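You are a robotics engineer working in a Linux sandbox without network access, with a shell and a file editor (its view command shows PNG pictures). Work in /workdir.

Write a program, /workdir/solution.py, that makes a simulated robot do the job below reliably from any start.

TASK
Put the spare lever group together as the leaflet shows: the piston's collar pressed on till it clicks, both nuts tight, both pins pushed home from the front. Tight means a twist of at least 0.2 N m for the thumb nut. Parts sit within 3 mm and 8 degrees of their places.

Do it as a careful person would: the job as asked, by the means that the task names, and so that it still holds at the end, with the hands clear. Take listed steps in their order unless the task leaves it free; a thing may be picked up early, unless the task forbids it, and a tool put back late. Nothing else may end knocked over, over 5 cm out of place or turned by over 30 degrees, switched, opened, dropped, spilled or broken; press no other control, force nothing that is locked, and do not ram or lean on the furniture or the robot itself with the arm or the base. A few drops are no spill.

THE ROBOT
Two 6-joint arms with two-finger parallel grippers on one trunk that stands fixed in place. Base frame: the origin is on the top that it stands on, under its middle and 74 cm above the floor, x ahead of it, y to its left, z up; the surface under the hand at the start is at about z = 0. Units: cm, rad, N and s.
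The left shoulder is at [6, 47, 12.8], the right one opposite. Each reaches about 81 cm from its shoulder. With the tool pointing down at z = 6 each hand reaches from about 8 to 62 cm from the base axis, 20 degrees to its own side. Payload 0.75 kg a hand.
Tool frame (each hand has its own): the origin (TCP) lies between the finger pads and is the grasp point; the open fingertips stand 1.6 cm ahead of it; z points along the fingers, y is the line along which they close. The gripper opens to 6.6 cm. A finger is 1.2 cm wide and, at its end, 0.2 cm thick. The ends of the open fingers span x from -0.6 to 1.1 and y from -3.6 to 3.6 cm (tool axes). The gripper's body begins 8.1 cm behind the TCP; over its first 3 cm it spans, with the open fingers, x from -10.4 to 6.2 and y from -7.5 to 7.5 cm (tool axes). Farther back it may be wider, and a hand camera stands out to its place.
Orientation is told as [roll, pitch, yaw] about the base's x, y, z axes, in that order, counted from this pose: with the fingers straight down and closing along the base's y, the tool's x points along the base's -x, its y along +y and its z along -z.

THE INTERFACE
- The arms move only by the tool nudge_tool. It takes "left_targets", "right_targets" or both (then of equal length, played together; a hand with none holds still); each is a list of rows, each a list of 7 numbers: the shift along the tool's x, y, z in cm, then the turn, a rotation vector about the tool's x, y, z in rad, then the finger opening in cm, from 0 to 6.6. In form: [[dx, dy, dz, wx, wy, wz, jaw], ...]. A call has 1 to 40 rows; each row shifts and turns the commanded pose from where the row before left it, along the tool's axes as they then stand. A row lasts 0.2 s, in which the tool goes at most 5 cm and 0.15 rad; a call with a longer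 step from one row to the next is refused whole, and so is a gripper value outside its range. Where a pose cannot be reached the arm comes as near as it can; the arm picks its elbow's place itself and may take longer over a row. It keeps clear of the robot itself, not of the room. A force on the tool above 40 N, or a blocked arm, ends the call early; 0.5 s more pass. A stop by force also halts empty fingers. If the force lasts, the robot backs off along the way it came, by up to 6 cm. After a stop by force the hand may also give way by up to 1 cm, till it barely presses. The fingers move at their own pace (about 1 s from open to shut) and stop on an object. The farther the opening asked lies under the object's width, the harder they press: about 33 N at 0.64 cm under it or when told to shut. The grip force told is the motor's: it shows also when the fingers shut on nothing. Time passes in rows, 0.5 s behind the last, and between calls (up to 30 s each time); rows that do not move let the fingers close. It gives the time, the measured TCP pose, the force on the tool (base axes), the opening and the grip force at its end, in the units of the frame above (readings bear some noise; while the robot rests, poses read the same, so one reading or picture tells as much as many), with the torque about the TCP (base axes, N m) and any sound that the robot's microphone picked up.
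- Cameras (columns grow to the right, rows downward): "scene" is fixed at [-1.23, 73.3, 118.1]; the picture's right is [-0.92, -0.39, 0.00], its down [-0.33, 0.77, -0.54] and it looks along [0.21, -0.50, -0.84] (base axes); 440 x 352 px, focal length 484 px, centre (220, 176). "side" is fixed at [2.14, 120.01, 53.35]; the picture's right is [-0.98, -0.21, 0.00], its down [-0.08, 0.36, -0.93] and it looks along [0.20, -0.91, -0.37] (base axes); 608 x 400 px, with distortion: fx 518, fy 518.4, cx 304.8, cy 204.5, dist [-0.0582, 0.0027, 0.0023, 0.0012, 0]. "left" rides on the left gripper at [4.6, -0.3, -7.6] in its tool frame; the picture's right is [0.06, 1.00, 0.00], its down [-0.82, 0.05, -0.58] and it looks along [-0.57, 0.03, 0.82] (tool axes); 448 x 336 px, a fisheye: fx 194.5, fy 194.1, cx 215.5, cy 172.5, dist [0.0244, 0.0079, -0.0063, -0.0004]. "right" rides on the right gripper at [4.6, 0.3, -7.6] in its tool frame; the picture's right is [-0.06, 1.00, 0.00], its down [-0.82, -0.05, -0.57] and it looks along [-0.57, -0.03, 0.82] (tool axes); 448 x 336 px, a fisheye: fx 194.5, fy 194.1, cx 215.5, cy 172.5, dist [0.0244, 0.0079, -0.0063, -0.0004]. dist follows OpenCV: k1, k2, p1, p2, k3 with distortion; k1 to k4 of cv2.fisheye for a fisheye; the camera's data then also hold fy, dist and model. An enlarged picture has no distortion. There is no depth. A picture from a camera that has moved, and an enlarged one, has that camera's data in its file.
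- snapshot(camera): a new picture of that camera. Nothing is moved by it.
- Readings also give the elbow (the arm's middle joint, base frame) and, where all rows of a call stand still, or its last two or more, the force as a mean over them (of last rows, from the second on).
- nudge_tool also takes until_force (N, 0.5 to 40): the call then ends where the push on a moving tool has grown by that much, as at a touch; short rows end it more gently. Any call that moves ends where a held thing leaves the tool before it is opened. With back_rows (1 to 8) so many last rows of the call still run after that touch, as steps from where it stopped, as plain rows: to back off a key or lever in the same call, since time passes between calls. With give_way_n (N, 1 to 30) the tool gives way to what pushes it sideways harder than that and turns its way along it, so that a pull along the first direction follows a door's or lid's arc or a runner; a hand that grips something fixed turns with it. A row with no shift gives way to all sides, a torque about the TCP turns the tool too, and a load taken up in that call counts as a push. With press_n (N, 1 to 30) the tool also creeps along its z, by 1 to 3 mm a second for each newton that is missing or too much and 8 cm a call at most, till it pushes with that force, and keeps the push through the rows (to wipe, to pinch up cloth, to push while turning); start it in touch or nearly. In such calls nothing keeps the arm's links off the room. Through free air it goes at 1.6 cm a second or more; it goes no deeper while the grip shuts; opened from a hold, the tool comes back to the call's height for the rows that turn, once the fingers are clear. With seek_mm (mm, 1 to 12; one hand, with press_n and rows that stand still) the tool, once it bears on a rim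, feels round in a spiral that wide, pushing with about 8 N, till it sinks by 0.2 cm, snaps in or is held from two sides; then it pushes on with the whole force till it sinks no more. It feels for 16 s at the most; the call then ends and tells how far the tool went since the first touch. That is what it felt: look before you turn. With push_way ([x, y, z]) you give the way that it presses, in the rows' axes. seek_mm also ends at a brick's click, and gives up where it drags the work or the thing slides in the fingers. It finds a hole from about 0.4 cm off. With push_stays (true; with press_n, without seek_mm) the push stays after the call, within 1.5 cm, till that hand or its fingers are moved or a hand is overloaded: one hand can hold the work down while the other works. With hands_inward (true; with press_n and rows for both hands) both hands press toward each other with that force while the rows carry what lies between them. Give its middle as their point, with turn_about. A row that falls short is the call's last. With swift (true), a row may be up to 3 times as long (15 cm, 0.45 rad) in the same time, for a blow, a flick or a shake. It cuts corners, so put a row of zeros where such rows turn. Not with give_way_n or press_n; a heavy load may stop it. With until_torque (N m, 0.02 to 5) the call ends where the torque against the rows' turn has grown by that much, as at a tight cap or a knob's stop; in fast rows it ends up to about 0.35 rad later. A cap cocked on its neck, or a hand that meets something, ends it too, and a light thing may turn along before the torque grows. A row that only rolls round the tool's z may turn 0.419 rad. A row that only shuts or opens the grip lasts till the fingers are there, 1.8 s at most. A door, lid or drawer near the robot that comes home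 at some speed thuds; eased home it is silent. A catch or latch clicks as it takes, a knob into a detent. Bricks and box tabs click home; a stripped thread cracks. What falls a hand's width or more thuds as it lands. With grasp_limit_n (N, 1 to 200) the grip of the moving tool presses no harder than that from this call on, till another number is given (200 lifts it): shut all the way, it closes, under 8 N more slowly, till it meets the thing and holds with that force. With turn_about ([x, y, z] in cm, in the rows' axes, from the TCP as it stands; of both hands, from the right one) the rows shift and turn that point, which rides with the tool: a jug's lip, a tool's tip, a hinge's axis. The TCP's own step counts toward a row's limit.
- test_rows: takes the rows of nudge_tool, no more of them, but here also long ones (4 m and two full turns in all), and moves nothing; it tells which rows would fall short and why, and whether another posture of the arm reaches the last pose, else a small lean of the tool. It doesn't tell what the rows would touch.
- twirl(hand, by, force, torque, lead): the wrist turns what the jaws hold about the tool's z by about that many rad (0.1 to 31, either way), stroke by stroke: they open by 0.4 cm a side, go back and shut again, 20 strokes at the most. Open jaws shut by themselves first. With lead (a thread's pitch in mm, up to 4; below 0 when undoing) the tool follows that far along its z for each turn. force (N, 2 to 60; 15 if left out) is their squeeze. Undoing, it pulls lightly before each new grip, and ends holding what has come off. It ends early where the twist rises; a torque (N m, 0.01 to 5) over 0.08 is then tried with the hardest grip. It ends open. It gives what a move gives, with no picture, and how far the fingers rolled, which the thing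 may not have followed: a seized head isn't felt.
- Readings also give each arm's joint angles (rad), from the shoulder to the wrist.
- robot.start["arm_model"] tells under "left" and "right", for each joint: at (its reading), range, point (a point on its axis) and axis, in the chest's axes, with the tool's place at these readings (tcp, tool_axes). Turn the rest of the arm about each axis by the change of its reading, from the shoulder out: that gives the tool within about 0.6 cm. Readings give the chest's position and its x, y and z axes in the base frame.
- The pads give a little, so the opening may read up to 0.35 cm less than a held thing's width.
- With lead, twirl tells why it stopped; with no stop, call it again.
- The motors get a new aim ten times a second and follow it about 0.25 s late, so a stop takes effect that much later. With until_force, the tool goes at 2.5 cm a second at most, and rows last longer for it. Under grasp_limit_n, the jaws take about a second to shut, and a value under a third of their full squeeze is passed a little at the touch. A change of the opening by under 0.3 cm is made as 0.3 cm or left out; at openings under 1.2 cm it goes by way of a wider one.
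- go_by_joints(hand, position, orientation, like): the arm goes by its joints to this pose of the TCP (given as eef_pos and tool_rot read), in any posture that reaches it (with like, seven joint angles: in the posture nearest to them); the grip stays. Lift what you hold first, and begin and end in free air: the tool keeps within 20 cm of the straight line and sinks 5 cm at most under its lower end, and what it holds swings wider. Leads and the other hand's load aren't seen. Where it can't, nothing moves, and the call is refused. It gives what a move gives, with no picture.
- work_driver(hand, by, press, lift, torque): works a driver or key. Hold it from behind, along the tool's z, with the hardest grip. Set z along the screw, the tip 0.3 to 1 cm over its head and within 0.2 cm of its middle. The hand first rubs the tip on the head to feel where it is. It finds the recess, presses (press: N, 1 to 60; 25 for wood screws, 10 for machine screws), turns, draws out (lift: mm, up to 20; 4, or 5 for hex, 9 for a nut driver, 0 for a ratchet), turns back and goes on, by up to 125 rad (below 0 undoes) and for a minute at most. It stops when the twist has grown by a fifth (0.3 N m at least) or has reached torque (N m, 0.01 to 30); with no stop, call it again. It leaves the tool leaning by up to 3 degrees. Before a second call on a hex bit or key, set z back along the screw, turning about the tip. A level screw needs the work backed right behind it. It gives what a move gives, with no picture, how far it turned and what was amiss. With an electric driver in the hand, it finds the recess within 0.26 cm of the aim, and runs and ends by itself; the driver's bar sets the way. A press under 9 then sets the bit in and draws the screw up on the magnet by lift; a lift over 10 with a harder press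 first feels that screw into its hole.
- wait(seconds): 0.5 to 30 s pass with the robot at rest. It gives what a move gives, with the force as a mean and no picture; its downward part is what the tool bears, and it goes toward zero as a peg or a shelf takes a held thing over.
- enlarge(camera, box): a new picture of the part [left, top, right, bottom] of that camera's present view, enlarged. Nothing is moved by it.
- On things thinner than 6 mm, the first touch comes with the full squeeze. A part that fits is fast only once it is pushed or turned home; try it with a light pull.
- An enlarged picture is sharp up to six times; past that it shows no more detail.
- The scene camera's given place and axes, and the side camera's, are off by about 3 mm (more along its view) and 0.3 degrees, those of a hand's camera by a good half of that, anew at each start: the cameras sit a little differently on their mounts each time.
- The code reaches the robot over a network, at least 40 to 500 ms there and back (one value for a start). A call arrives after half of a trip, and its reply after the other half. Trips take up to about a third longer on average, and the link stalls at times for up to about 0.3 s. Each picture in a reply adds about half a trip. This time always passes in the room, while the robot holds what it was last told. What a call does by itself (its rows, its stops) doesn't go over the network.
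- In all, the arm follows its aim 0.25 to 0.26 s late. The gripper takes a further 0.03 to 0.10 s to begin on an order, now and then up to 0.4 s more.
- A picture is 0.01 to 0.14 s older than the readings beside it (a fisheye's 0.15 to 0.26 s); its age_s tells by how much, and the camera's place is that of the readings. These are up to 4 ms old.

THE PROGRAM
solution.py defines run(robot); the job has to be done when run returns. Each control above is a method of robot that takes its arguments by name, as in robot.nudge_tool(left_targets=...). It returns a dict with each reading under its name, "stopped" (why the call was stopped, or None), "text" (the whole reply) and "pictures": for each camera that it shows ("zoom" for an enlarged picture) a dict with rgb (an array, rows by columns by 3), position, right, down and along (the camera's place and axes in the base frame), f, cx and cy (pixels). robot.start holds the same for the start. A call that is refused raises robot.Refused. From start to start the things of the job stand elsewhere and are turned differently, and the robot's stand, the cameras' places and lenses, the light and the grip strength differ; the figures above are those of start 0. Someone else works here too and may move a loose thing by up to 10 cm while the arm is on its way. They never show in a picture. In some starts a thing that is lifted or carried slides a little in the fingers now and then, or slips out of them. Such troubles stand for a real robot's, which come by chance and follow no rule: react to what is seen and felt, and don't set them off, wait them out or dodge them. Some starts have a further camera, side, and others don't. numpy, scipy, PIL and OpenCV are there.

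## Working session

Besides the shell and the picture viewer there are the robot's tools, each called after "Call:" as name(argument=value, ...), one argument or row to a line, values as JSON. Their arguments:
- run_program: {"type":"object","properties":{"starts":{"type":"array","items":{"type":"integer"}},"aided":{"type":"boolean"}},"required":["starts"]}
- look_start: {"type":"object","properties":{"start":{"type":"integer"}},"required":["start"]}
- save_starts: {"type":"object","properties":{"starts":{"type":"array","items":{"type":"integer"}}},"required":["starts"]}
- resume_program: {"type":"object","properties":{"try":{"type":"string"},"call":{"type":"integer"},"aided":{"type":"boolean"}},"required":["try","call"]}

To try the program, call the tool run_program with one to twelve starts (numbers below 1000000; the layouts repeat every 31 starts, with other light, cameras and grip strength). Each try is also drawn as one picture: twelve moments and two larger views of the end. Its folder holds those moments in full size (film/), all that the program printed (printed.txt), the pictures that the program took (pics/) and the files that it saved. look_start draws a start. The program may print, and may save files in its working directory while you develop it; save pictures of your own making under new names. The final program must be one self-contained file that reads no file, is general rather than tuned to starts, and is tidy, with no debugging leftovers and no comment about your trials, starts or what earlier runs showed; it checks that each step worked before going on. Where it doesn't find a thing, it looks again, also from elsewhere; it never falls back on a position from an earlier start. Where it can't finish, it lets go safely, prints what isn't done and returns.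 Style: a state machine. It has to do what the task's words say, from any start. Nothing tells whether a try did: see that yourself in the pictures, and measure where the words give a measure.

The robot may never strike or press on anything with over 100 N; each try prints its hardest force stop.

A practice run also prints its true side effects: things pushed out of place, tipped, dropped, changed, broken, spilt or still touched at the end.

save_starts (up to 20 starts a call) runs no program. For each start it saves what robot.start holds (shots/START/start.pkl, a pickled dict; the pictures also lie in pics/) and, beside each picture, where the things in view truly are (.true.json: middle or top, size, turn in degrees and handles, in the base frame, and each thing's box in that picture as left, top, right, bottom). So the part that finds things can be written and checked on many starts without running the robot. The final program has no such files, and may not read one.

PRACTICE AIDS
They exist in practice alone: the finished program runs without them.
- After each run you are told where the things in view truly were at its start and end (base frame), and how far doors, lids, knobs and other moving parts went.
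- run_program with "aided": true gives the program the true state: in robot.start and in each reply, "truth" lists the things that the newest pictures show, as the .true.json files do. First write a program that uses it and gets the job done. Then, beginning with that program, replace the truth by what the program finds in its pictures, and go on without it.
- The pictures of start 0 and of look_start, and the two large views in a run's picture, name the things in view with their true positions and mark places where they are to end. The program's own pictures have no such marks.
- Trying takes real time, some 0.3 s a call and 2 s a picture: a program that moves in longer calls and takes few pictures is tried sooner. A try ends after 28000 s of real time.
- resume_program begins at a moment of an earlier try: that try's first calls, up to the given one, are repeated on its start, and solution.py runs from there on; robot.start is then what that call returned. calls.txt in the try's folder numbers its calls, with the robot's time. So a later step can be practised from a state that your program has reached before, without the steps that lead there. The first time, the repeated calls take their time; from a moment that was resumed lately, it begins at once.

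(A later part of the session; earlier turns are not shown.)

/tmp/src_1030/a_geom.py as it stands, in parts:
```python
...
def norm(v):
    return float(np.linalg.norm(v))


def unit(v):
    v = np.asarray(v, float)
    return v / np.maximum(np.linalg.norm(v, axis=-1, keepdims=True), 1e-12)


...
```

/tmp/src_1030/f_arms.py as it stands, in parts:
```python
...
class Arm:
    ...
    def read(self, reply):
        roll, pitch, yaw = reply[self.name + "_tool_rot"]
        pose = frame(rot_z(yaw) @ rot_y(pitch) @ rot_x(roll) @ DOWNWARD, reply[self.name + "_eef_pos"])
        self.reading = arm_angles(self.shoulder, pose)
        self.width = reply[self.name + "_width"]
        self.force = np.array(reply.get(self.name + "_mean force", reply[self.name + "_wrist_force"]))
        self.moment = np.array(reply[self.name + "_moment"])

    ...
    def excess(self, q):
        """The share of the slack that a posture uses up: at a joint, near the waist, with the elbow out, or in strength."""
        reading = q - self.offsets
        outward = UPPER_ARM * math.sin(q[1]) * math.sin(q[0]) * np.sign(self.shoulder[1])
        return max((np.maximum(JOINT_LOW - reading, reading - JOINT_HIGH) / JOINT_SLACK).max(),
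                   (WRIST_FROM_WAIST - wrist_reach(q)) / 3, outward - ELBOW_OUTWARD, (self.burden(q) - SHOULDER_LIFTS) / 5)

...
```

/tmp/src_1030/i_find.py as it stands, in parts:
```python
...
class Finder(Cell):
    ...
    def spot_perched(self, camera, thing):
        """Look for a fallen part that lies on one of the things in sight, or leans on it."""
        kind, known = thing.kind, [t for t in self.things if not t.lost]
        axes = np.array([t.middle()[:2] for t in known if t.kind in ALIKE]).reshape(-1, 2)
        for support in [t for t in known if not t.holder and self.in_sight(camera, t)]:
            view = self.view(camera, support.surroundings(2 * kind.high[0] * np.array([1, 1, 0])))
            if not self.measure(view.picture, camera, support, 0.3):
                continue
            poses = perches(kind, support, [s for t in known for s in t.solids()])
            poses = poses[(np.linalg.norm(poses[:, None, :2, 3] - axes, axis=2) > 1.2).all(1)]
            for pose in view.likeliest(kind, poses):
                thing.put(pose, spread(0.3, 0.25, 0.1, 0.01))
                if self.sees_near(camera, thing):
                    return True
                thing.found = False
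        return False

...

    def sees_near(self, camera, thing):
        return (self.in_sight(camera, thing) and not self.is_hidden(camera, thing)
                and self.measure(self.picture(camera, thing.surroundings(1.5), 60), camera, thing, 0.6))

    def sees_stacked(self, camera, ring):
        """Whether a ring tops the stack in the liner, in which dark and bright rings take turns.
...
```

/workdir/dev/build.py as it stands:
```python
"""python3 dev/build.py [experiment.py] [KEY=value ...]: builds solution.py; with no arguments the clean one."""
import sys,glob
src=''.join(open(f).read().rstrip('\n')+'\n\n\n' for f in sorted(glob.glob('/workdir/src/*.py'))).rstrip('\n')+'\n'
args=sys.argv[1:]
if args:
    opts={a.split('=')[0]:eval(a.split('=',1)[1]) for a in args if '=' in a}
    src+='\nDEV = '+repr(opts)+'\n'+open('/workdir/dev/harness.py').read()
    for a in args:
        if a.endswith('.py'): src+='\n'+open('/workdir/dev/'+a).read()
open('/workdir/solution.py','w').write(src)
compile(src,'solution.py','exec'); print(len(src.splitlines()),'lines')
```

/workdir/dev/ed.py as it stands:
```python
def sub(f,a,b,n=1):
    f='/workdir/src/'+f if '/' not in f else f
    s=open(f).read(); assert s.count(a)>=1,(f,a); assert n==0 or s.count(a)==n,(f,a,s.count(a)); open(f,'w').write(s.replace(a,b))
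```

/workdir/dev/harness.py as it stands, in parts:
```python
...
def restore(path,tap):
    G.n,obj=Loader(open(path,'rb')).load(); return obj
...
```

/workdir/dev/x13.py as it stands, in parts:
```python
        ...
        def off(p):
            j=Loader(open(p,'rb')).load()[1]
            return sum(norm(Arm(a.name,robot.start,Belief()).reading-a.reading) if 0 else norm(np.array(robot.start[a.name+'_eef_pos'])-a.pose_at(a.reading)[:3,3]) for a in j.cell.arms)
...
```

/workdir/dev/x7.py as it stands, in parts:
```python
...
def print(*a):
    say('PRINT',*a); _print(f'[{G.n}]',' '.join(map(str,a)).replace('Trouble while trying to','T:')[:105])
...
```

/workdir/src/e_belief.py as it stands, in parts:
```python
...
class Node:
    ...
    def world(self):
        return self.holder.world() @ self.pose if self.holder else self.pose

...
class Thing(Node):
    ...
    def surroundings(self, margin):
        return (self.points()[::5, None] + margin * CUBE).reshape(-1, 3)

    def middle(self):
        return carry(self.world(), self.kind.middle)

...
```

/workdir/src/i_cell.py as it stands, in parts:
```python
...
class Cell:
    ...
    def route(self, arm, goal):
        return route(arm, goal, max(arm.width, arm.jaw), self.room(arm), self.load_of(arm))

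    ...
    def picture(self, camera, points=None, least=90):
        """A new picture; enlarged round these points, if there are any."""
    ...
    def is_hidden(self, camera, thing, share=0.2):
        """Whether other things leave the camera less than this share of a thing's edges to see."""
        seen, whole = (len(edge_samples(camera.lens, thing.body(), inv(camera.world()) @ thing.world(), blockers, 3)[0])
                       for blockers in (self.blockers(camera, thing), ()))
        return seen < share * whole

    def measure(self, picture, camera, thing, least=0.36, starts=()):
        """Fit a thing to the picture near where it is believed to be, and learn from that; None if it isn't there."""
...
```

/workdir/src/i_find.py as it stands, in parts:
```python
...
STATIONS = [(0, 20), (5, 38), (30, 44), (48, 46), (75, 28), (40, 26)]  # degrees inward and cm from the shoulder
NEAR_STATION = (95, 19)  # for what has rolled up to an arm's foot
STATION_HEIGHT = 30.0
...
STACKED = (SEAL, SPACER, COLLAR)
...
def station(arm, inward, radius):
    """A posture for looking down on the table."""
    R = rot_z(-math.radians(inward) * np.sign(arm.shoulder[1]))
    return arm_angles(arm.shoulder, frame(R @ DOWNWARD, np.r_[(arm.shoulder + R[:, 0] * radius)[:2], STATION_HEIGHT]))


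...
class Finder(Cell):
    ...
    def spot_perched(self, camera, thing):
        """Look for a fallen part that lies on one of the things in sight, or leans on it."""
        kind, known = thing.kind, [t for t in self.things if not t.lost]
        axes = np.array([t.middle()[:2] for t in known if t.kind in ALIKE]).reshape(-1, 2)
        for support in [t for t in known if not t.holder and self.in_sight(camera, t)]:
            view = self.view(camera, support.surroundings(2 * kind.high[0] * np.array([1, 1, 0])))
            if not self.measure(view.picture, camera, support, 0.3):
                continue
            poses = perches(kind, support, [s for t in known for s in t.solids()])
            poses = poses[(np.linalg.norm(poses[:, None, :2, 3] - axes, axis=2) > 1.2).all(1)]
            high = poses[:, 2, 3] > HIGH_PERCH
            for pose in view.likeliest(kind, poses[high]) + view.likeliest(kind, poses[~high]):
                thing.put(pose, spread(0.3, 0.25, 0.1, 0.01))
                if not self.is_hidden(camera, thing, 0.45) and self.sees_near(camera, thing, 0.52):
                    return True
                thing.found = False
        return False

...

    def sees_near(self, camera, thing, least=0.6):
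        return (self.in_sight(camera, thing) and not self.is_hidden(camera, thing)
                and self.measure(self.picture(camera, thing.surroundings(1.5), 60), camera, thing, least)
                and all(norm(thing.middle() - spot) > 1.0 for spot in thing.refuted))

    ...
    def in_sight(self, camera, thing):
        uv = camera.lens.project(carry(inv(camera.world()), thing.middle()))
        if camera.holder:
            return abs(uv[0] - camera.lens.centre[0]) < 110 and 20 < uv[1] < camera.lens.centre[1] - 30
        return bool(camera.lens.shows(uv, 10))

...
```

```bash
cd /workdir; cat src/h_views.py; cat src/e_belief.py | sed -n 60,141p
```

```text
# ---------------------------------------------------------------- what stands out from the table

def grid(*ranges):
    return np.stack(np.meshgrid(*(np.arange(*r) for r in ranges), indexing="ij"), -1).astype(float)


WORK_AREA = grid((2, 60.1, 0.5), (-52, 52.1, 0.5), (0, 1)).reshape(-1, 3)
TALLEST = 19.5  # of the things on the table, but for leaflets and walls
LEAFLET_SLOPE = 0.28  # a leaflet that stands on the table leans back by at least this much
TILTS = np.array([EYE] + [rot(rot_z(a)[:, 0] * tilt) for tilt in np.arange(1, 13) * 0.1 for a in np.arange(16) * math.pi / 8])
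HIGH_PERCH = 6.0  # above this a ring may be wedged steeply between the rod and the post


def hues(rgb):
    """How green, how warm and how bright each pixel is."""
    r, g, b = np.log(cv2.GaussianBlur(rgb.astype(np.float32), (0, 0), 0.6) + 3).transpose(2, 0, 1)
    return np.dstack([g - (r + b) / 2, r - b, g])


def perches(kind, support, solids):
    """The poses in which a round part comes to rest on a `support` or leans on it, among these solids."""
    pitch, points = 0.3, support.points()
    low, high = points.min(0) - 2 * kind.high[0], points.max(0) + 2 * kind.high[0]
    spots = grid((low[0], high[0], pitch), (low[1], high[1], pitch), (0, 1))[:, :, 0]
    tops = np.zeros(spots.shape[:2])
    for at, size in solids:
        under = Room([(at, size)], table=False).distance(spots.reshape(-1, 3) + UP * at[2, 3]) <= 0
        tops = np.maximum(tops, under.reshape(tops.shape) * carry(at, CUBE * size[:3])[:, 2].max())
    sole = kind.points[kind.points[:, 2] < 0.05]
    lifts = np.array([np.max([np.roll(tops, -np.round(p[:2] / pitch).astype(int), (0, 1)) - p[2] for p in sole @ R.T], 0)
                      for R in TILTS])
    spots[..., 2], tilts = lifts.min(0), TILTS[lifts.argmin(0)]
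    resting = (spots[..., 2] > 0.1) & (tilts[..., 2, 2] > np.cos(np.where(spots[..., 2] > HIGH_PERCH, 1.15, 0.75)))
    return np.array([frame(R, spot) for R, spot in zip(tilts[resting], spots[resting])])


class View:
    """A picture, with the pixels that show the bare table, dark things, and anything but the robot."""

    def __init__(self, picture, camera, robot_solids):
        self.picture, self.camera = picture, camera
        self.reading = camera.holder and camera.holder.reading.copy()
        self.open = ~self.covered(robot_solids, 2)
        if camera.holder:
            tips = picture.project(carry(inv(camera.pose), [PINCH + (0, s * camera.holder.width / 2, 0) for s in (-1, 1)]))
            v, u = np.indices(self.open.shape)
            margin = 0.03 * picture.f[0]
            between = (u > tips[0, 0] + margin) & (u < tips[1, 0] - margin) & (v < picture.centre[1] + 0.5 * picture.f[0])
            self.open &= between | (v < tips[:, 1].min() - margin)
        hue = hues(picture.rgb)
        if camera.table_hue is None:
            seen = self.sample(hue, WORK_AREA[::7])[self.sample(self.open, WORK_AREA[::7])]
            near = (seen[:, 0] > 0.07) & (seen[:, 0] < 0.25) & (seen[:, 1] < 0.8)
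            for _ in range(3):
                camera.table_hue = np.median(seen[near], 0) if near.any() else None
                near = near.any() and (np.abs(seen - camera.table_hue) < (0.05, 0.12, 0.6)).all(1)
        off = hue - (9.0 if camera.table_hue is None else camera.table_hue)
        unlike = (off[..., 0] / 0.06) ** 2 + (off[..., 1] / 0.16) ** 2
        like = ((unlike < 0.5) & (np.abs(off[..., 2]) < 0.7)).astype(np.float32)
        shade = cv2.GaussianBlur(off[..., 2].astype(np.float32) * like, (0, 0), 9) / (cv2.GaussianBlur(like, (0, 0), 9) + 0.01)
        lighter = off[..., 2] - shade
        self.table = unlike + (lighter / 0.42) ** 2 < 1
        self.dark = ~self.table & (lighter < -0.1) & (off[..., 1] < 0.3 + 0.3 * lighter ** 2)

    def pose(self):
        """Where the camera was, by what is known now."""
        arm = self.camera.holder
        return arm.pose_at(self.reading + arm.offsets) @ self.camera.pose if arm else self.camera.pose

    def sample(self, image, points):
        """The image's values at points of the base frame; zero for those outside the picture."""
        local = carry(inv(self.pose()), points)
        uv = self.picture.project(local)
        inside = self.picture.shows(uv, 1) & (local[..., 2] > 1)
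        u, v = np.moveaxis(np.round(uv * inside[..., None]).astype(int), -1, 0)
        return image[v, u] * inside.reshape(inside.shape + (1,) * (image.ndim - 2))

    def covered(self, solids, margin):
        """The pixels that these solids cover."""
        image, back = np.zeros(self.picture.rgb.shape[:2], np.uint8), inv(self.pose())
        for solid in solids:
            points = carry(back, solid_skin(solid, 3.0))
            uv = self.picture.project(points[points[:, 2] > 0.2 * np.linalg.norm(points, axis=1)])
            if len(uv) > 2:
                cv2.fillConvexPoly(image, cv2.convexHull(np.round(uv).astype(np.int32)), 1)
        return cv2.dilate(image, np.ones((2 * margin + 1,) * 2)) > 0

    def marks(self, kind):
        """The pixels that may show a part of this kind."""
        if kind in (SEAL, NUT):
            return self.dark
        return ~self.table & ~self.dark if kind is SPACER else ~self.table

    def lacks(self, thing):
        """Whether the bare table shows where a thing is believed to stand."""
        points = thing.points()
        seen = self.sample(self.open, points)
        bare = self.sample(cv2.erode(self.table.astype(np.uint8), np.ones((3, 3))) > 0, points)
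        return seen.mean() > 0.5 and bare[seen].mean() > (0.15 if thing.kind in (HEAD, BOARD) else 0.5)

    def likely_poses(self, kind, rest, spots, taken):
        """Poses at which a thing in its pose of `rest` is all marked, with little that is marked round its foot."""
        marks, usable = self.marks(kind), self.open & ~taken
        play = max(1, round(0.3 * self.picture.f[0] / max(self.pose()[2, 3], 40.0)))
        wide = cv2.dilate(marks.astype(np.uint8), np.ones((2 * play + 1,) * 2)) > 0
        body = carry(rest, kind.points)
        inner = body[np.random.default_rng(0).permutation(len(body))[:60]]
        foot = body[body[:, 2] < body[:, 2].min() + 1.3] * (1, 1, 0)
        ways = np.array([rot_z(a)[:, 0] for a in np.arange(24) * math.pi / 12])
        rim = np.array([foot[r > r.max() - 0.02].mean(0) for r in ways @ foot.T]) + ways
        span = 0.0 if stands_up(rest) and kind.symmetry != 1 and kind is not COVER else math.pi * (1 if kind is COVER else 2)
        spots = spots[::1 if kind.radius < 10 else 3]
        spots = spots[self.sample(wide & usable, spots + inner[np.argmin(np.linalg.norm(inner, axis=1))])]
        eye, rated = self.pose()[:3, 3], []
        for yaw in np.arange(0, span + 0.01, 1.1 / min(kind.radius, 11.0)):
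            R, here = rot_z(yaw).T, spots
            for point in inner[:12] @ R:
                here = here[~self.sample(self.open & ~wide, here + point)]
            here = here[self.sample(usable, here[:, None] + inner[:12] @ R).mean(1) > 0.6]
            sight = eye - here
            facing = -(sight @ (ways @ R).T) * body[:, 2].max() < sight[:, 2:]
            bare = (self.sample(usable & ~marks, here[:, None] + rim @ R) & facing).sum(1) / facing.sum(1)
            here, bare = here[bare > 0.35], bare[bare > 0.35]
            seen = self.sample(usable, here[:, None] + inner @ R)
            filled = (self.sample(wide, here[:, None] + inner @ R) & seen).sum(1) / (seen.sum(1) + 0.5)
            score = filled ** 4 * bare
            rated += [(score[i], flat(*here[i], yaw) @ rest) for i in np.argsort(-score)[:20 if span else 400]]
        picked, shapes, large = [], np.full((1, *inner.shape), np.inf), kind.radius > 10
        for score, pose in sorted(rated, key=lambda r: -r[0]):
            if score < 0.3 or len(picked) == (20 if large else 50):
                break
            if np.linalg.norm(shapes - carry(pose, inner), axis=2).mean(1).min() > max(2.2, 0.4 * kind.radius):
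                picked.append(pose)
                shapes = np.vstack([shapes, carry(pose, inner)[None]])
        return picked if large else sorted(picked, key=lambda pose: -self.overlap(kind, pose, taken))[:6]

    def likeliest(self, kind, poses):
        """The few of these poses, well apart, at which a ring's edges and its marks show best; it is not seen edge on."""
        back, sight = inv(self.pose()), poses[:, :3, 3] - self.pose()[:3, 3]
        poses = poses[np.abs((poses[:, :3, 2] * sight).sum(1)) > 0.3 * np.linalg.norm(sight, axis=1)]
        if not len(poses):
            return []
        points, tangents = edge_samples(self.picture, kind.body, back @ shift(*poses[:, :3, 3].mean(0)), (), 4, 70)

        def placed(local):
            return local @ poses[:, :3, :3].transpose(0, 2, 1) + poses[:, None, :3, 3]

        uv, ahead = (self.picture.project(carry(back, placed(p))) for p in (points, points + 0.01 * tangents))
        nearness = self.picture.edge_nearness(uv, (ahead - uv)[..., ::-1] * (-1, 1), 3)
        marked = self.sample(self.marks(kind) & self.open, placed(kind.points[::5] * (0.85, 0.85, 1)))
        scores, picked = nearness.sum(1) / max(len(points), 1) * marked.mean(1), []
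        while scores.max() > 0.3 and len(picked) < 3:
            picked.append(poses[scores.argmax()])
            scores[np.linalg.norm(poses[:, :3, 3] - picked[-1][:3, 3], axis=1) < 1.5] = 0
        return picked

    def overlap(self, kind, pose, others):
        """How well the marked pixels at and round a thing match its outline, from 0 to 1."""
        eye, body = self.pose()[:3, 3], carry(pose, kind.points)
        shadow = eye + (body - eye) * eye[2] / np.maximum(eye[2] - body[:, 2:], 5.0)
        pitch = max(0.15, np.ptp(shadow, axis=0).max() / 90)
        spots = grid(*((low - 1.5, high + 1.5, pitch) for low, high in zip(shadow.min(0)[:2], shadow.max(0))), (0, 1))[:, :, 0]
        local = carry(inv(pose), spots.reshape(-1, 3))
        inside = np.any([s.hides(carry(inv(pose), eye), local, 1.01) for s in kind.body], 0).reshape(spots.shape[:2])
        near = (ndimage.distance_transform_edt(~inside) * pitch < 1.3) & self.sample(self.open & ~others, spots)
        marked = self.sample(self.marks(kind), spots) & near
        return (inside & marked).sum() / max((inside & near | marked).sum(), 1)


class Unsurveyed:
    """Before the table has been seen, something tall may stand anywhere on it."""

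    @staticmethod
    def distance(points):
        return outside(points[:, 2] - TALLEST, 14.0 - points[:, 0])


class Clutter:
    """The things that are no part of the job, as the space that no view shows to be empty."""

    LOW, HIGH = np.array([4.0, -66.0, 0.0]), np.array([74.0, 66.0, 29.0])

    def __init__(self, views, known):
        cells = grid(*zip(self.LOW, self.HIGH))
        empty = np.zeros(cells.shape[:3], bool)
        for view in views:
            bare = ndimage.distance_transform_edt(view.table & view.open) / view.picture.f[0]
            empty |= view.sample(bare, cells) * np.linalg.norm(cells - view.pose()[:3, 3], axis=-1) > 0.6
        foreign = sum(view.sample(~view.table & view.open & ~view.covered(known, 3), cells[:, :, 0]) * 1 for view in views)
        apart = Room(known, table=False).distance(cells[:, :, 0].reshape(-1, 3)).reshape(foreign.shape) > 2.0
        foot = ndimage.binary_opening(~empty[:, :, 0] & (foreign >= 2) & apart, np.ones((2, 2)))
        standing = foot[:, :, None] & (np.cumsum(empty, 2) == 0)
        walls = ndimage.maximum_filter(ndimage.uniform_filter(foot * 1.0, 19, mode="nearest") > 0.88, 25)
        towers = ndimage.binary_opening(standing[:, :, 9] & ~walls, np.ones((4, 4)))
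        overhang = (ndimage.distance_transform_edt(~towers) < 5.5) & towers.any() & apart
        hanging = ndimage.binary_opening(~empty & overhang[:, :, None] & (cells[..., 2] > 8), np.ones((2, 2, 2)))
        leaning = np.dstack([np.roll(foot, int(z * LEAFLET_SLOPE), 0) for z in cells[0, 0, :, 2]])
        self.solid = np.where(walls[:, :, None], standing & leaning, standing & (cells[..., 2] <= TALLEST))
        self.solid |= hanging & (cells[..., 2] <= TALLEST) & (leaning | ~standing | ~walls[:, :, None])
        self.field = ndimage.distance_transform_edt(~self.solid) - 0.5

    def distance(self, points):
        inside = np.clip(points, self.LOW, self.HIGH - 1)
        near = ndimage.map_coordinates(self.field, (inside - self.LOW).T, order=1)
        return np.maximum(near, np.hypot(np.maximum(near, 0), np.linalg.norm(points - inside, axis=1)) - 0.01)
    def __init__(self, belief, pose, cov, holder=None):
        self.belief, self.slot = belief, belief.enrol(self)
        self.put(pose, cov, holder)

    def put(self, pose, cov, holder=None):
        self.pose, self.holder = pose, holder
        self.belief.restart(self, cov)

    def world(self):
        return self.holder.world() @ self.pose if self.holder else self.pose

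    def slopes(self, point):
        """How a point that rides on this node shifts and turns for a step of the filter's state."""
        slopes = self.holder.slopes(point) if self.holder else np.zeros((6, len(self.belief.cov)))
        axes = self.holder.world()[:3, :3] if self.holder else EYE
        slopes[:, self.slot] += lever_to(point, self.world()[:3, 3]) @ in_axes(axes)
        return slopes

    def correct(self, step):
        self.pose = nudged(self.pose, step)


class Thing(Node):
    """A part, lost until it is put somewhere; `berth` is the place that it has to be drawn out of, if any."""

    def __init__(self, belief, kind):
        super().__init__(belief, np.eye(4), np.zeros((6, 6)))
        self.kind, self.found, self.haunts, self.taken_from, self.may_have_fallen = kind, False, [], None, False
        self.refuted = []  # where it seemed to have fallen, but a closer look did not show it

    def put(self, pose, cov, holder=None, berth=None):
        super().put(pose, cov, holder)
        self.found, self.berth = True, berth

    def whereabouts(self):
        return self.pose, self.holder, self.berth

    def lose(self, haunts=None):
        """The thing has to be looked for, first at its `haunts`, or else in its berth and where it was."""
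        seated = [(self.berth.pose, self.berth.holder, self.berth)] if self.berth else []
        self.found, self.haunts = False, haunts or seated + [self.whereabouts()]

    @property
    def lost(self):
        return not self.found or isinstance(self.holder, Thing) and self.holder.lost

    @property
    def astray(self):
        return self.may_have_fallen and not self.berth

    @property
    def placed(self):
        return bool(self.found or self.haunts) and (not isinstance(self.holder, Thing) or self.holder.placed)

    def body(self):
        squashed = self.kind is SEAL and isinstance(self.holder, Arm) and self.holder.grip_width > 3
        return seal_body(self.holder.width) if squashed else self.kind.body

    def points(self):
        return carry(self.world(), self.kind.points)

    def surroundings(self, margin):
        return (self.points()[::5, None] + margin * CUBE).reshape(-1, 3)

    def middle(self):
        return carry(self.world(), self.kind.middle)

    def solids(self):
        return posed(self.world(), self.kind.solids)


class Camera(Node):
    """A camera, fixed or on a hand; `lens` is its picture from the start."""

    def __init__(self, belief, name, data, arm=None):
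        self.name, self.lens, self.table_hue = name, Picture(data), None
        if arm:
            super().__init__(belief, inv(arm.world()) @ self.lens.pose, spread(0.2, 0.17, 0.003, 0.003), arm)
        else:
            super().__init__(belief, self.lens.pose, spread(0.4, 0.5, 0.006, 0.006))
```

```bash
cd /workdir; cat > /tmp/e1.py <<'E'
exec(open('dev/ed.py').read())
sub('i_find.py','NEAR_STATION = (95, 19)','NEAR_STATION = (86, 19)')
sub('i_find.py','self.sees_near(camera, thing, 0.52):','self.sees_near(camera, thing):')
sub('i_find.py','''    def sees_near(self, camera, thing, least=0.6):
        return (self.in_sight(camera, thing) and not self.is_hidden(camera, thing)
                and self.measure(self.picture(camera, thing.surroundings(1.5), 60), camera, thing, least)
''','''    def sees_near(self, camera, thing):
        edge_on = thing.kind in STACKED and abs(unit(thing.middle() - camera.world()[:3, 3]) @ thing.world()[:3, 2]) < EDGE_ON
        return (self.in_sight(camera, thing) and not edge_on and not self.is_hidden(camera, thing)
                and self.measure(self.picture(camera, thing.surroundings(1.5), 60), camera, thing, 0.6)
''')
sub('h_views.py','> 0.3 * np.linalg.norm(sight, axis=1)]','> EDGE_ON * np.linalg.norm(sight, axis=1)]')
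sub('h_views.py','''HIGH_PERCH = 6.0''','''EDGE_ON = 0.3  # a ring that shows less of its face than this looks like any straight edge
HIGH_PERCH = 6.0''')
E
python3 /tmp/e1.py; grep -n "sees_near" src/*.py; cat > /tmp/t2.py <<'E'
exec(open('/workdir/dev/off.py').read())
job=restore('/workdir/runs/095_start1033/ck_t483.pkl',None); cell=job.cell
for arm in cell.arms:
  keep=arm.reading.copy()
  for w in STATIONS+[NEAR_STATION]:
    for d in (-0.02,0,0.02):
      arm.reading=station(arm,*w)-arm.offsets+d
      ok=[cell.route(arm,station(arm,*v)) is not None for v in STATIONS+[NEAR_STATION]]
      print(arm.name,w,d,round(arm.excess(arm.q),2),ok)
  arm.reading=station(arm,*STATIONS[0])
E
python3 /tmp/t2.py; cat src/j_hands.py
```

```text
src/i_find.py:100:                if not self.is_hidden(camera, thing, 0.45) and self.sees_near(camera, thing):
src/i_find.py:123:            sees = self.sees_stacked if berth and thing.kind in STACKED else self.sees_near
src/i_find.py:129:    def sees_near(self, camera, thing):
left (0, 20) -0.02 -3.03 [True, True, True, True, True, True, True]
left (0, 20) 0 -3.33 [True, True, True, True, True, True, True]
left (0, 20) 0.02 -3.63 [True, True, True, True, True, True, True]
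left (5, 38) -0.02 -3.37 [True, True, True, True, True, True, True]
left (5, 38) 0 -3.5 [True, True, True, True, True, True, True]
left (5, 38) 0.02 -3.62 [True, True, True, True, True, True, True]
left (30, 44) -0.02 -1.06 [True, True, True, True, True, True, True]
left (30, 44) 0 -1.19 [True, True, True, True, True, True, True]
left (30, 44) 0.02 -1.31 [True, True, True, True, True, True, True]
left (48, 46) -0.02 0.15 [True, True, True, True, True, True, True]
left (48, 46) 0 0.02 [True, True, True, True, True, True, True]
left (48, 46) 0.02 -0.1 [True, True, True, True, True, True, True]
left (75, 28) -0.02 -3.44 [True, True, True, True, True, True, True]
left (75, 28) 0 -4.05 [True, True, True, True, True, True, True]
left (75, 28) 0.02 -4.59 [True, True, True, True, True, True, True]
left (40, 26) -0.02 -4.63 [True, True, True, True, True, True, True]
left (40, 26) 0 -4.84 [True, True, True, True, True, True, True]
left (40, 26) 0.02 -4.51 [True, True, True, True, True, True, True]
left (86, 19) -0.02 4.81 [True, True, True, True, True, True, True]
left (86, 19) 0 4.27 [True, True, True, True, True, True, True]
left (86, 19) 0.02 3.71 [True, True, True, True, True, True, True]
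right (0, 20) -0.02 -3.03 [True, True, True, True, True, True, True]
right (0, 20) 0 -3.33 [True, True, True, True, True, True, True]
right (0, 20) 0.02 -3.63 [True, True, True, True, True, True, True]
right (5, 38) -0.02 -3.41 [True, True, True, True, True, True, True]
right (5, 38) 0 -3.54 [True, True, True, True, True, True, True]
right (5, 38) 0.02 -3.66 [True, True, True, True, True, True, True]
right (30, 44) -0.02 -1.1 [True, True, True, True, True, True, True]
right (30, 44) 0 -1.22 [True, True, True, True, True, True, True]
right (30, 44) 0.02 -1.35 [True, True, True, True, True, True, True]
right (48, 46) -0.02 0.11 [True, True, True, True, True, True, True]
right (48, 46) 0 -0.02 [True, True, True, True, True, True, True]
right (48, 46) 0.02 -0.14 [True, True, True, True, True, True, True]
right (75, 28) -0.02 -3.52 [True, True, True, True, True, True, True]
right (75, 28) 0 -4.05 [True, True, True, True, True, True, True]
right (75, 28) 0.02 -4.6 [True, True, True, True, True, True, True]
right (40, 26) -0.02 -4.93 [True, True, True, True, True, True, True]
right (40, 26) 0 -5.15 [True, True, True, True, True, True, True]
right (40, 26) 0.02 -5.4 [True, True, True, True, True, True, True]
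right (86, 19) -0.02 4.77 [True, True, True, True, True, True, True]
right (86, 19) 0 4.27 [True, True, True, True, True, True, True]
right (86, 19) 0.02 3.75 [True, True, True, True, True, True, True]
# ---------------------------------------------------------------- taking, carrying and setting down

SOFT_GRIP_N = 4.0
LOAD_SAG = (0, 0.3, 0.25, 0, 0.15, 0)
LEADS = {PIN: (0, 0, 2.5), LEVER: (POST_X / 2, 0, -0.8)}  # the point of a part that goes in first
AIMS_ASIDE = 0.13 * np.array([(0, 0), (0, 0), (0, 1), (0, -1), (1, 0), (-1, 0)])  # of one try after the other at a gate


def slip(pose, slide, swing):
    """The covariance of a held part's pose if it slides between the fingers, and swings about the line between them."""
    lever = lever_to(pose[:3, 3], PINCH - 0.3 * UP)
    return lever @ np.diag([slide, slide / 6, slide, swing / 4, swing, swing / 4]) ** 2 @ lever.T


class Hands(Finder):
    """The cell with the skills that all parts need."""

    def rooms(self, thing):
        return {arm: self.room(arm, [thing], alone=True) for arm in self.arms}

    def reckon_with(self, kg):
        for arm in self.arms:
            arm.payload = kg

    def look(self, arm, things, points=None, least=0.36):
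        """Measure things in one picture from the hand; gives a fit or None for each."""
        if points is None:
            points = np.vstack([carry(t.world(), HEAD_TOP) if t.kind is HEAD else t.points() for t in things])
        picture = self.picture(arm.camera, points, 190 if things[0].kind is NUT else 90)
        return [self.measure(picture, arm.camera, thing, least) for thing in things]

    def sight(self, arm, thing):
        """Measure a thing that is about to be handled; if it is not near where it was, it is lost."""
        turn_shows = thing.kind.symmetry > 0 or not (thing.berth or stands_up(thing.world()))
        for across, least in ((0.1, 0.36), (1.0, 0.5)):
            self.belief.loosen(thing, spread(across, 0, 0, 0.1 * across * turn_shows))
            if self.look(arm, [thing], least=least)[0]:
                return
        if thing.berth and self.is_hidden(arm.camera, thing):
            raise Trouble(f"the {thing.kind.name} is hidden")
        thing.refuted += [thing.middle()] * thing.astray
        thing.lose()
        raise Trouble(f"the {thing.kind.name} is not where it was")

    def sight_all(self, arm, things):
        for thing, fit in zip(things, self.look(arm, things)):
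            if fit is None:
                self.sight(arm, thing)

    def look_at_load(self, arm, guides=()):
        """See how the part lies in the fingers now; the first of the `guides` has to be seen too."""
        self.belief.loosen(arm.held, slip(arm.held.pose, 0.06, 0.015))
        groups = [[arm.held], guides] if arm.held.kind is PIN else [[arm.held, *guides]]  # a pin is too thin for a wide view
        fits = [fit for things in groups if things for fit in self.look(arm, things)]
        if fits[0] is None and not self.find_load(arm):
            raise Trouble(f"the {arm.held.kind.name} is not seen in the hand")
        if guides and fits[1] is None and not self.is_hidden(arm.camera, guides[0]):
            self.sight(arm, guides[0])

    def find_load(self, arm):
        """Look for a held part that has slid or swung far in the fingers."""
        thing, camera = arm.held, arm.camera
        poses = [shift(*PINCH) @ frame(rot_y(a)) @ shift(*-PINCH) @ thing.pose for a in np.arange(-4, 5) * 0.17]
        picture = self.picture(camera, carry(arm.world(), np.vstack([carry(pose, thing.kind.points) for pose in poses])))
        axes, blockers = in_axes(camera.pose[:3, :3].T), self.blockers(camera, thing)
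        fits = [locate(picture, thing.body(), inv(camera.pose) @ pose, axes @ slip(pose, 0.35, 0.07) @ axes.T, blockers, tries=2)
                for pose in poses]
        best = max((fit for fit in fits if fit and fit.count >= 20), key=lambda fit: fit.score, default=None)
        if best is None or best.score < 0.42:
            return False
        pose = camera.pose @ best.pose
        thing.put(pose, slip(pose, 0.2, 0.05), arm)
        return self.look(arm, [thing])[0] is not None

    def approach(self, arm, goal):
        """Travel to a posture just above the parts, with the other arm out of the way."""
        self.park(self.other(arm))
        self.travel(arm, goal, self.check_table)

    def inspect(self, thing):
        """Look down on a long part that has fallen: it may lie higher, more tilted or farther along than it seemed."""
        arm = min(self.arms, key=lambda arm: norm(thing.middle() - arm.shoulder))
        self.approach(arm, station(arm, *over(arm, thing.middle())))
        self.belief.loosen(thing, spread(1.2, 1.2, 0.08, 0.06))
        self.look(arm, [thing], thing.surroundings(2.5), 0.45)
        thing.correct(np.r_[UP * max(0.0, -thing.points()[:, 2].min()), 0, 0, 0])

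    def take(self, thing, move):
        """Come down on a part, looking at it till it is seen to lie still, grip it and lift it into free air."""
        arm, grip, kind, berth = move.arm, move.grip, thing.kind, thing.berth
        room = self.room(arm, [thing], alone=True)

        def tool():
            return thing.world() @ move.take.turn @ grip.pose

        def back():
            return way_off(kind, thing.world(), grip, berth)

        self.set_jaw(arm, wide_for(grip))
        self.approach(arm, (way_out(arm, tool(), back(), arm.jaw, room, rise=4.0) or move.take.way)[-1])
        if thing.holder:
            self.sight(arm, thing.holder)
        self.sight(arm, thing)
        if kind is PISTON and not berth:
            self.sight_tongue(arm.camera, thing)
        if thing.astray:
            self.creep_down(arm, thing, tool, back)
        for _ in range(5):
            self.settle(arm, shift(*back()) @ tool(), tolerance=0.3, slack=0.5, tries=2, speed=1.2)
            before = thing.middle()
            self.sight(arm, thing)
            if norm(thing.middle() - before) < 0.3:
                break
        self.settle(arm, shift(*back()) @ tool(), way=-unit(back()), tolerance=0.12, slack=0.4)
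        arm.lane = unit(back())
        if self.ease(arm, tool(), 0.9) > 0.35:
            raise Trouble(f"the fingers met something beside the {kind.name}")
        self.settle(arm, tool(), tolerance=0.16, slack=0.17, tries=2)
        out = back()
        self.play(arm, arm.rows_to_rest())
        self.set_jaw(arm, 0.0, grasp_limit_n=SOFT_GRIP_N if kind is SEAL or kind is PIN and berth else 200)
        if not -(0.8 if kind is SEAL else 0.6) < arm.width - grip.width < 0.3:
            if thing.astray:
                thing.lose()
            raise Trouble(f"the grip on the {kind.name} is {arm.width:.2f} cm wide")
        pose, thing.taken_from = inv(arm.world()) @ thing.world() @ move.take.turn, thing.whereabouts()
        pose[1, 3] = inv(grip.pose)[1, 3]
        thing.put(pose, slip(pose, 0.1, 0.03) + spread(0.04, 0.04, 0.012, 0.015), arm)
        arm.held, arm.grip_width = thing, max(arm.width, grip.width)
        arm.doubt_aim(LOAD_SAG)
        if kind is PIN and berth:
            self.draw_out(arm, berth, move.take.turn)
            out = arm.lane = UP
        way = way_out(arm, arm.world(), out, arm.width, room, self.load_of(arm))
        if way is None:
            raise Trouble(f"no way to lift the {kind.name}")
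        self.drive(arm, way[1:], 0.8)
        self.look_at_load(arm)

    def creep_down(self, arm, thing, tool, back):
        """A fallen part may lie close to others: look at them too, and come down between them slowly."""
        for other in [t for t in self.things if not (t is thing or t.lost or t.holder)]:
            if Room(other.solids(), table=False).distance(thing.points()).min() < 5:
                self.look(arm, [other])
        self.sight(arm, thing)
        way = way_out(arm, tool(), back(), arm.jaw, self.room(arm, [thing], alone=True))
        if way is None:
            raise Trouble(f"no room for the hand at the {thing.kind.name}")
        self.settle(arm, arm.pose_at(way[-1]), tolerance=0.15, slack=0.5, tries=3, speed=1.0)
        arm.lane = UP
        if self.ease(arm, shift(*back()) @ tool(), 1.5) > 0.6:
            raise Trouble(f"the hand met something above the {thing.kind.name}")

    def draw_out(self, arm, berth, turn):
        """Pull the lightly held pin from its hole bit by bit; if it binds and its holder follows, put it back."""
        pin, way, start = arm.held, berth.way(), arm.world()
        for pull in (1.0, 2.0, 3.3):
            self.ease(arm, shift(*way * pull - UP * 0.02) @ start, 0.55)
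            self.belief.loosen(pin, slip(pin.pose, 0.1, 0.05))
            self.doubt_place(berth, 0.5)
            picture = self.picture(arm.camera, np.vstack([pin.points(), carry(berth.world(), CUBE * 3.5)]))
            holder_seen = self.measure(picture, arm.camera, berth.holder, 0.45)
            self.measure(picture, arm.camera, pin)
            if not holder_seen or (pin.world() - berth.world())[:3, 3] @ way < pull - 0.65:
                self.ease(arm, start, 0.55)
                self.doubt_place(berth, 0.5)
                self.let_go(arm, berth, turn)
                raise Trouble("the pin does not come out")
        self.play(arm, arm.rows_to_rest() + [STILL] * 3, grasp_limit_n=200)

    def bring(self, arm, place, guides=()):
        """Carry the held part to the start of its way in, and through each gate; gives the turn that it has there."""
        thing, kind = arm.held, arm.held.kind
        stand, drop = stand_with_load(arm, place, self.room(arm, alone=True), 30.0)
        if stand is None:
            raise Trouble(f"the {kind.name} cannot be brought to its place in this grip")

        def tool(distance, aside=(0, 0)):
            return shift(*turn_onto(UP, place.way()) @ (*aside, 0)) @ place.world(distance) @ stand.turn @ inv(thing.pose)

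        def lead():
            return carry(thing.pose, LEADS.get(kind, (0, 0, 0)))

        def reaches(goal, step, within):
            return self.miss(arm, goal, lead(), -place.way())[1] < 0.15 or self.ease(arm, goal, step, lead()) < within

        def passes(gate, end, aside):
            self.look_at_load(arm, guides)
            self.settle(arm, tool(gate + 0.35, aside), lead(), -place.way())
            for distance in place.bends():
                self.ease(arm, tool(distance, aside), 0.7, lead())
            if reaches(tool(max(gate - 0.65, end), aside), 1.2, 0.3) and reaches(tool(end, aside), 0.9, 0.5):
                return True
            self.ease(arm, tool(min(gate + 1.2, place.back)), 1.2, lead())
            self.belief.loosen(thing, slip(thing.pose, 0.1, 0.04))
            self.doubt_after_push(place)
            return False

        self.approach(arm, stand.way[-1])
        self.doubt_place(place)
        self.look_at_load(arm, guides)
        self.settle(arm, tool(place.back), lead(), -place.way(), tolerance=0.25, slack=0.3, tries=2, speed=1.0)
        arm.lane = place.way()
        for gate, end in zip(place.gates, [gate + 0.6 for gate in place.gates[1:]] + [drop]):
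            if not any(passes(gate, end, aside) for aside in AIMS_ASIDE):
                raise Trouble(f"the {kind.name} does not go in")
        if not place.gates:
            reaches(tool(drop), 0.8, 0.5)
        return stand.turn

    def doubt_place(self, place, slid=0.1):
        """What a place stands on may have slid a little."""
        base = place.holder
        while base and base.holder:
            base = base.holder
        if base:
            self.belief.loosen(base, spread(slid, 0, 0, 0.08 * slid))

    def doubt_after_push(self, place):
        self.doubt_place(place)
        if place.slides:
            self.belief.loosen(place.holder, np.diag([0.2 + 0.5 * abs(place.slid()), 0, 0, 0, 0, 0]) ** 2)

    def let_go(self, arm, place, turn):
        """Open the fingers a little, and draw the hand back into free air."""
        thing = arm.held
        self.play(arm, arm.rows_to_rest())
        self.set_jaw(arm, loose_for(arm.grip_width), rows=3, grasp_limit_n=200)
        arm.held = None
        self.reckon_with(0.0)
        arm.doubt_aim(LOAD_SAG)
        if place.holder:
            thing.put(place.pose @ turn, spread(0.05, 0.05, 0.005, 0.02), place.holder, place)
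        else:
            thing.put(place.pose @ turn, spread(0.3, 0.02, 0.003, 0.05))
        self.withdraw(arm, [thing])

    def set_down(self, arm, anyhow=False):
        """Set the held part down on a free spot in a pose of rest, or `anyhow` as it hangs; tells whether it was."""
        thing, room = arm.held, self.room(arm, alone=True)
        with suppress(Trouble):
            self.look_at_load(arm)
        hanging = frame(DOWNWARD) @ thing.pose
        hanging[:3, 3] -= carry(hanging, thing.kind.points).min(0)
        for rest, limit in itertools.product(rests_of(thing.kind, TIPPED) + [hanging] * anyhow, (2.0, 30.0)):
            for spot in free_spots(thing.kind, rest, room, thing.middle()[:2])[::7]:
                stand, drop = stand_with_load(arm, spot, room, limit)
                if stand:
                    self.approach(arm, stand.way[-1])
                    self.ease(arm, spot.world(drop) @ stand.turn @ inv(thing.pose), 0.9)
                    self.let_go(arm, spot, stand.turn)
                    return True
        return False

    def withdraw(self, arm, near):
        """Back off the way the hand came till it is past the things that it is `near`, then go up into free air."""
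        load, axis, room = self.load_of(arm), arm.lane, self.room(arm, near)
        ends = (carry(arm.world(), np.vstack([load, finger_points(arm.width)])) @ axis).min()
        past = max([0.5] + [(t.points() @ axis).max() - ends + 0.6 for t in near])
        past = past if axis[2] > 0.9 else min(past, 3.3)
        for distance in (past, 0.6 * past, 0.3 * past, 0.3):
            way = way_out(arm, arm.world(), axis * distance, arm.width, room, load, rise=2.0)
            if way:
                arm.lane = UP
                return self.drive(arm, way[1:], 1.0)
        raise Trouble(f"no way out for the {arm.name} hand")

    def retreat(self, arm):
        """Get the hand into free air from wherever it was stopped."""
        free = clearance(arm, arm.q, arm.width, self.room(arm), self.load_of(arm)) > FREE_AIR - 0.5
        if free and lowest(arm, arm.q, NO_LOAD) > 8 and (arm.held or arm.jaw > 0 or arm.width < 0.2):
            return
        if not arm.held and arm.jaw < JAW_MAX:
            self.set_jaw(arm, arm.width + 0.8, rows=3, grasp_limit_n=200)
        hand = carry(arm.world(), np.vstack([self.load_of(arm), finger_points(arm.width)]))
        near = [t for t in self.things if t.placed and t is not arm.held
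                and Room(t.solids(), table=False).distance(hand).min() < 0.6]
        try:
            self.withdraw(arm, near)
        except Trouble:
            self.play(arm, [[*map(float, arm.world()[2, :3]), 0.0, 0.0, 0.0]] * 6)
            arm.forget_aim()
            arm.lane = UP

    def check_load(self, arm, place):
        """If the fingers have shut, the part has gone on into the `place` that it was entering, or else it is lost."""
        thing = arm.held
        if (not thing or self.attempt(arm, [STILL] * 3)
                or arm.width > max(arm.grip_width - (1.5 if thing.kind is SEAL else 0.5), 0.2)):
            return
        arm.held, M, rest = None, thing.world(), rest_of(thing.kind)
        below = flat(M[0, 3], M[1, 3], 0, yaw_of(M @ inv(rest))) @ rest
        thing.put(place.pose, spread(0.05, 0.05, 0.005, 0.02), place.holder, place if place.holder else None)
        if not place.has_entered(M):
            over_place, thing.may_have_fallen = norm((M - place.world())[:2, 3]) < 1.5, True
            thing.lose([thing.taken_from, (below, None, None)] + [thing.whereabouts()] * int(over_place))
```

```bash
cd /workdir; python3 dev/build.py; python3 dev/lint.py | grep -v "unused local" | head; python3 -c "import ast;ast.parse(open('solution.py').read())"; wc -l solution.py; head -40 solution.py; cp solution.py dev/clean_1055.py; rm -rf /tmp/src_1055; cp -r src /tmp/src_1055
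```

```text
2923 lines
2923 solution.py
"""Puts the spare lever group together as its leaflet shows.

The parts are found by fitting their shapes to the edges in the cameras' pictures. One filter keeps the poses of the
parts, of the cameras and of the arms' joints, so that each look from a hand also corrects that hand's aim. `Job` is
the state machine: it takes the leaflet's steps in order, checks each one, and searches or grips anew after a trouble.
"""
import itertools
import math
from contextlib import suppress
from functools import partial

import cv2
import numpy as np
from scipy import ndimage
from scipy.spatial import ConvexHull
from scipy.spatial.transform import Rotation

# ---------------------------------------------------------------- geometry (cm, rad)

EYE = np.eye(3)
UP = np.array([0.0, 0.0, 1.0])
DOWNWARD = np.diag([-1.0, 1.0, -1.0])
CUBE = np.array(list(itertools.product((-1.0, 1.0), repeat=3)))


def rot(v):
    return cv2.Rodrigues(np.asarray(v, float).reshape(3, 1))[0]


def rotvec(R):
    return Rotation.from_matrix(R).as_rotvec()


def rot_x(a):
    c, s = math.cos(a), math.sin(a)
    return np.array([[1.0, 0, 0], [0, c, -s], [0, s, c]])


def rot_y(a):
    c, s = math.cos(a), math.sin(a)
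```

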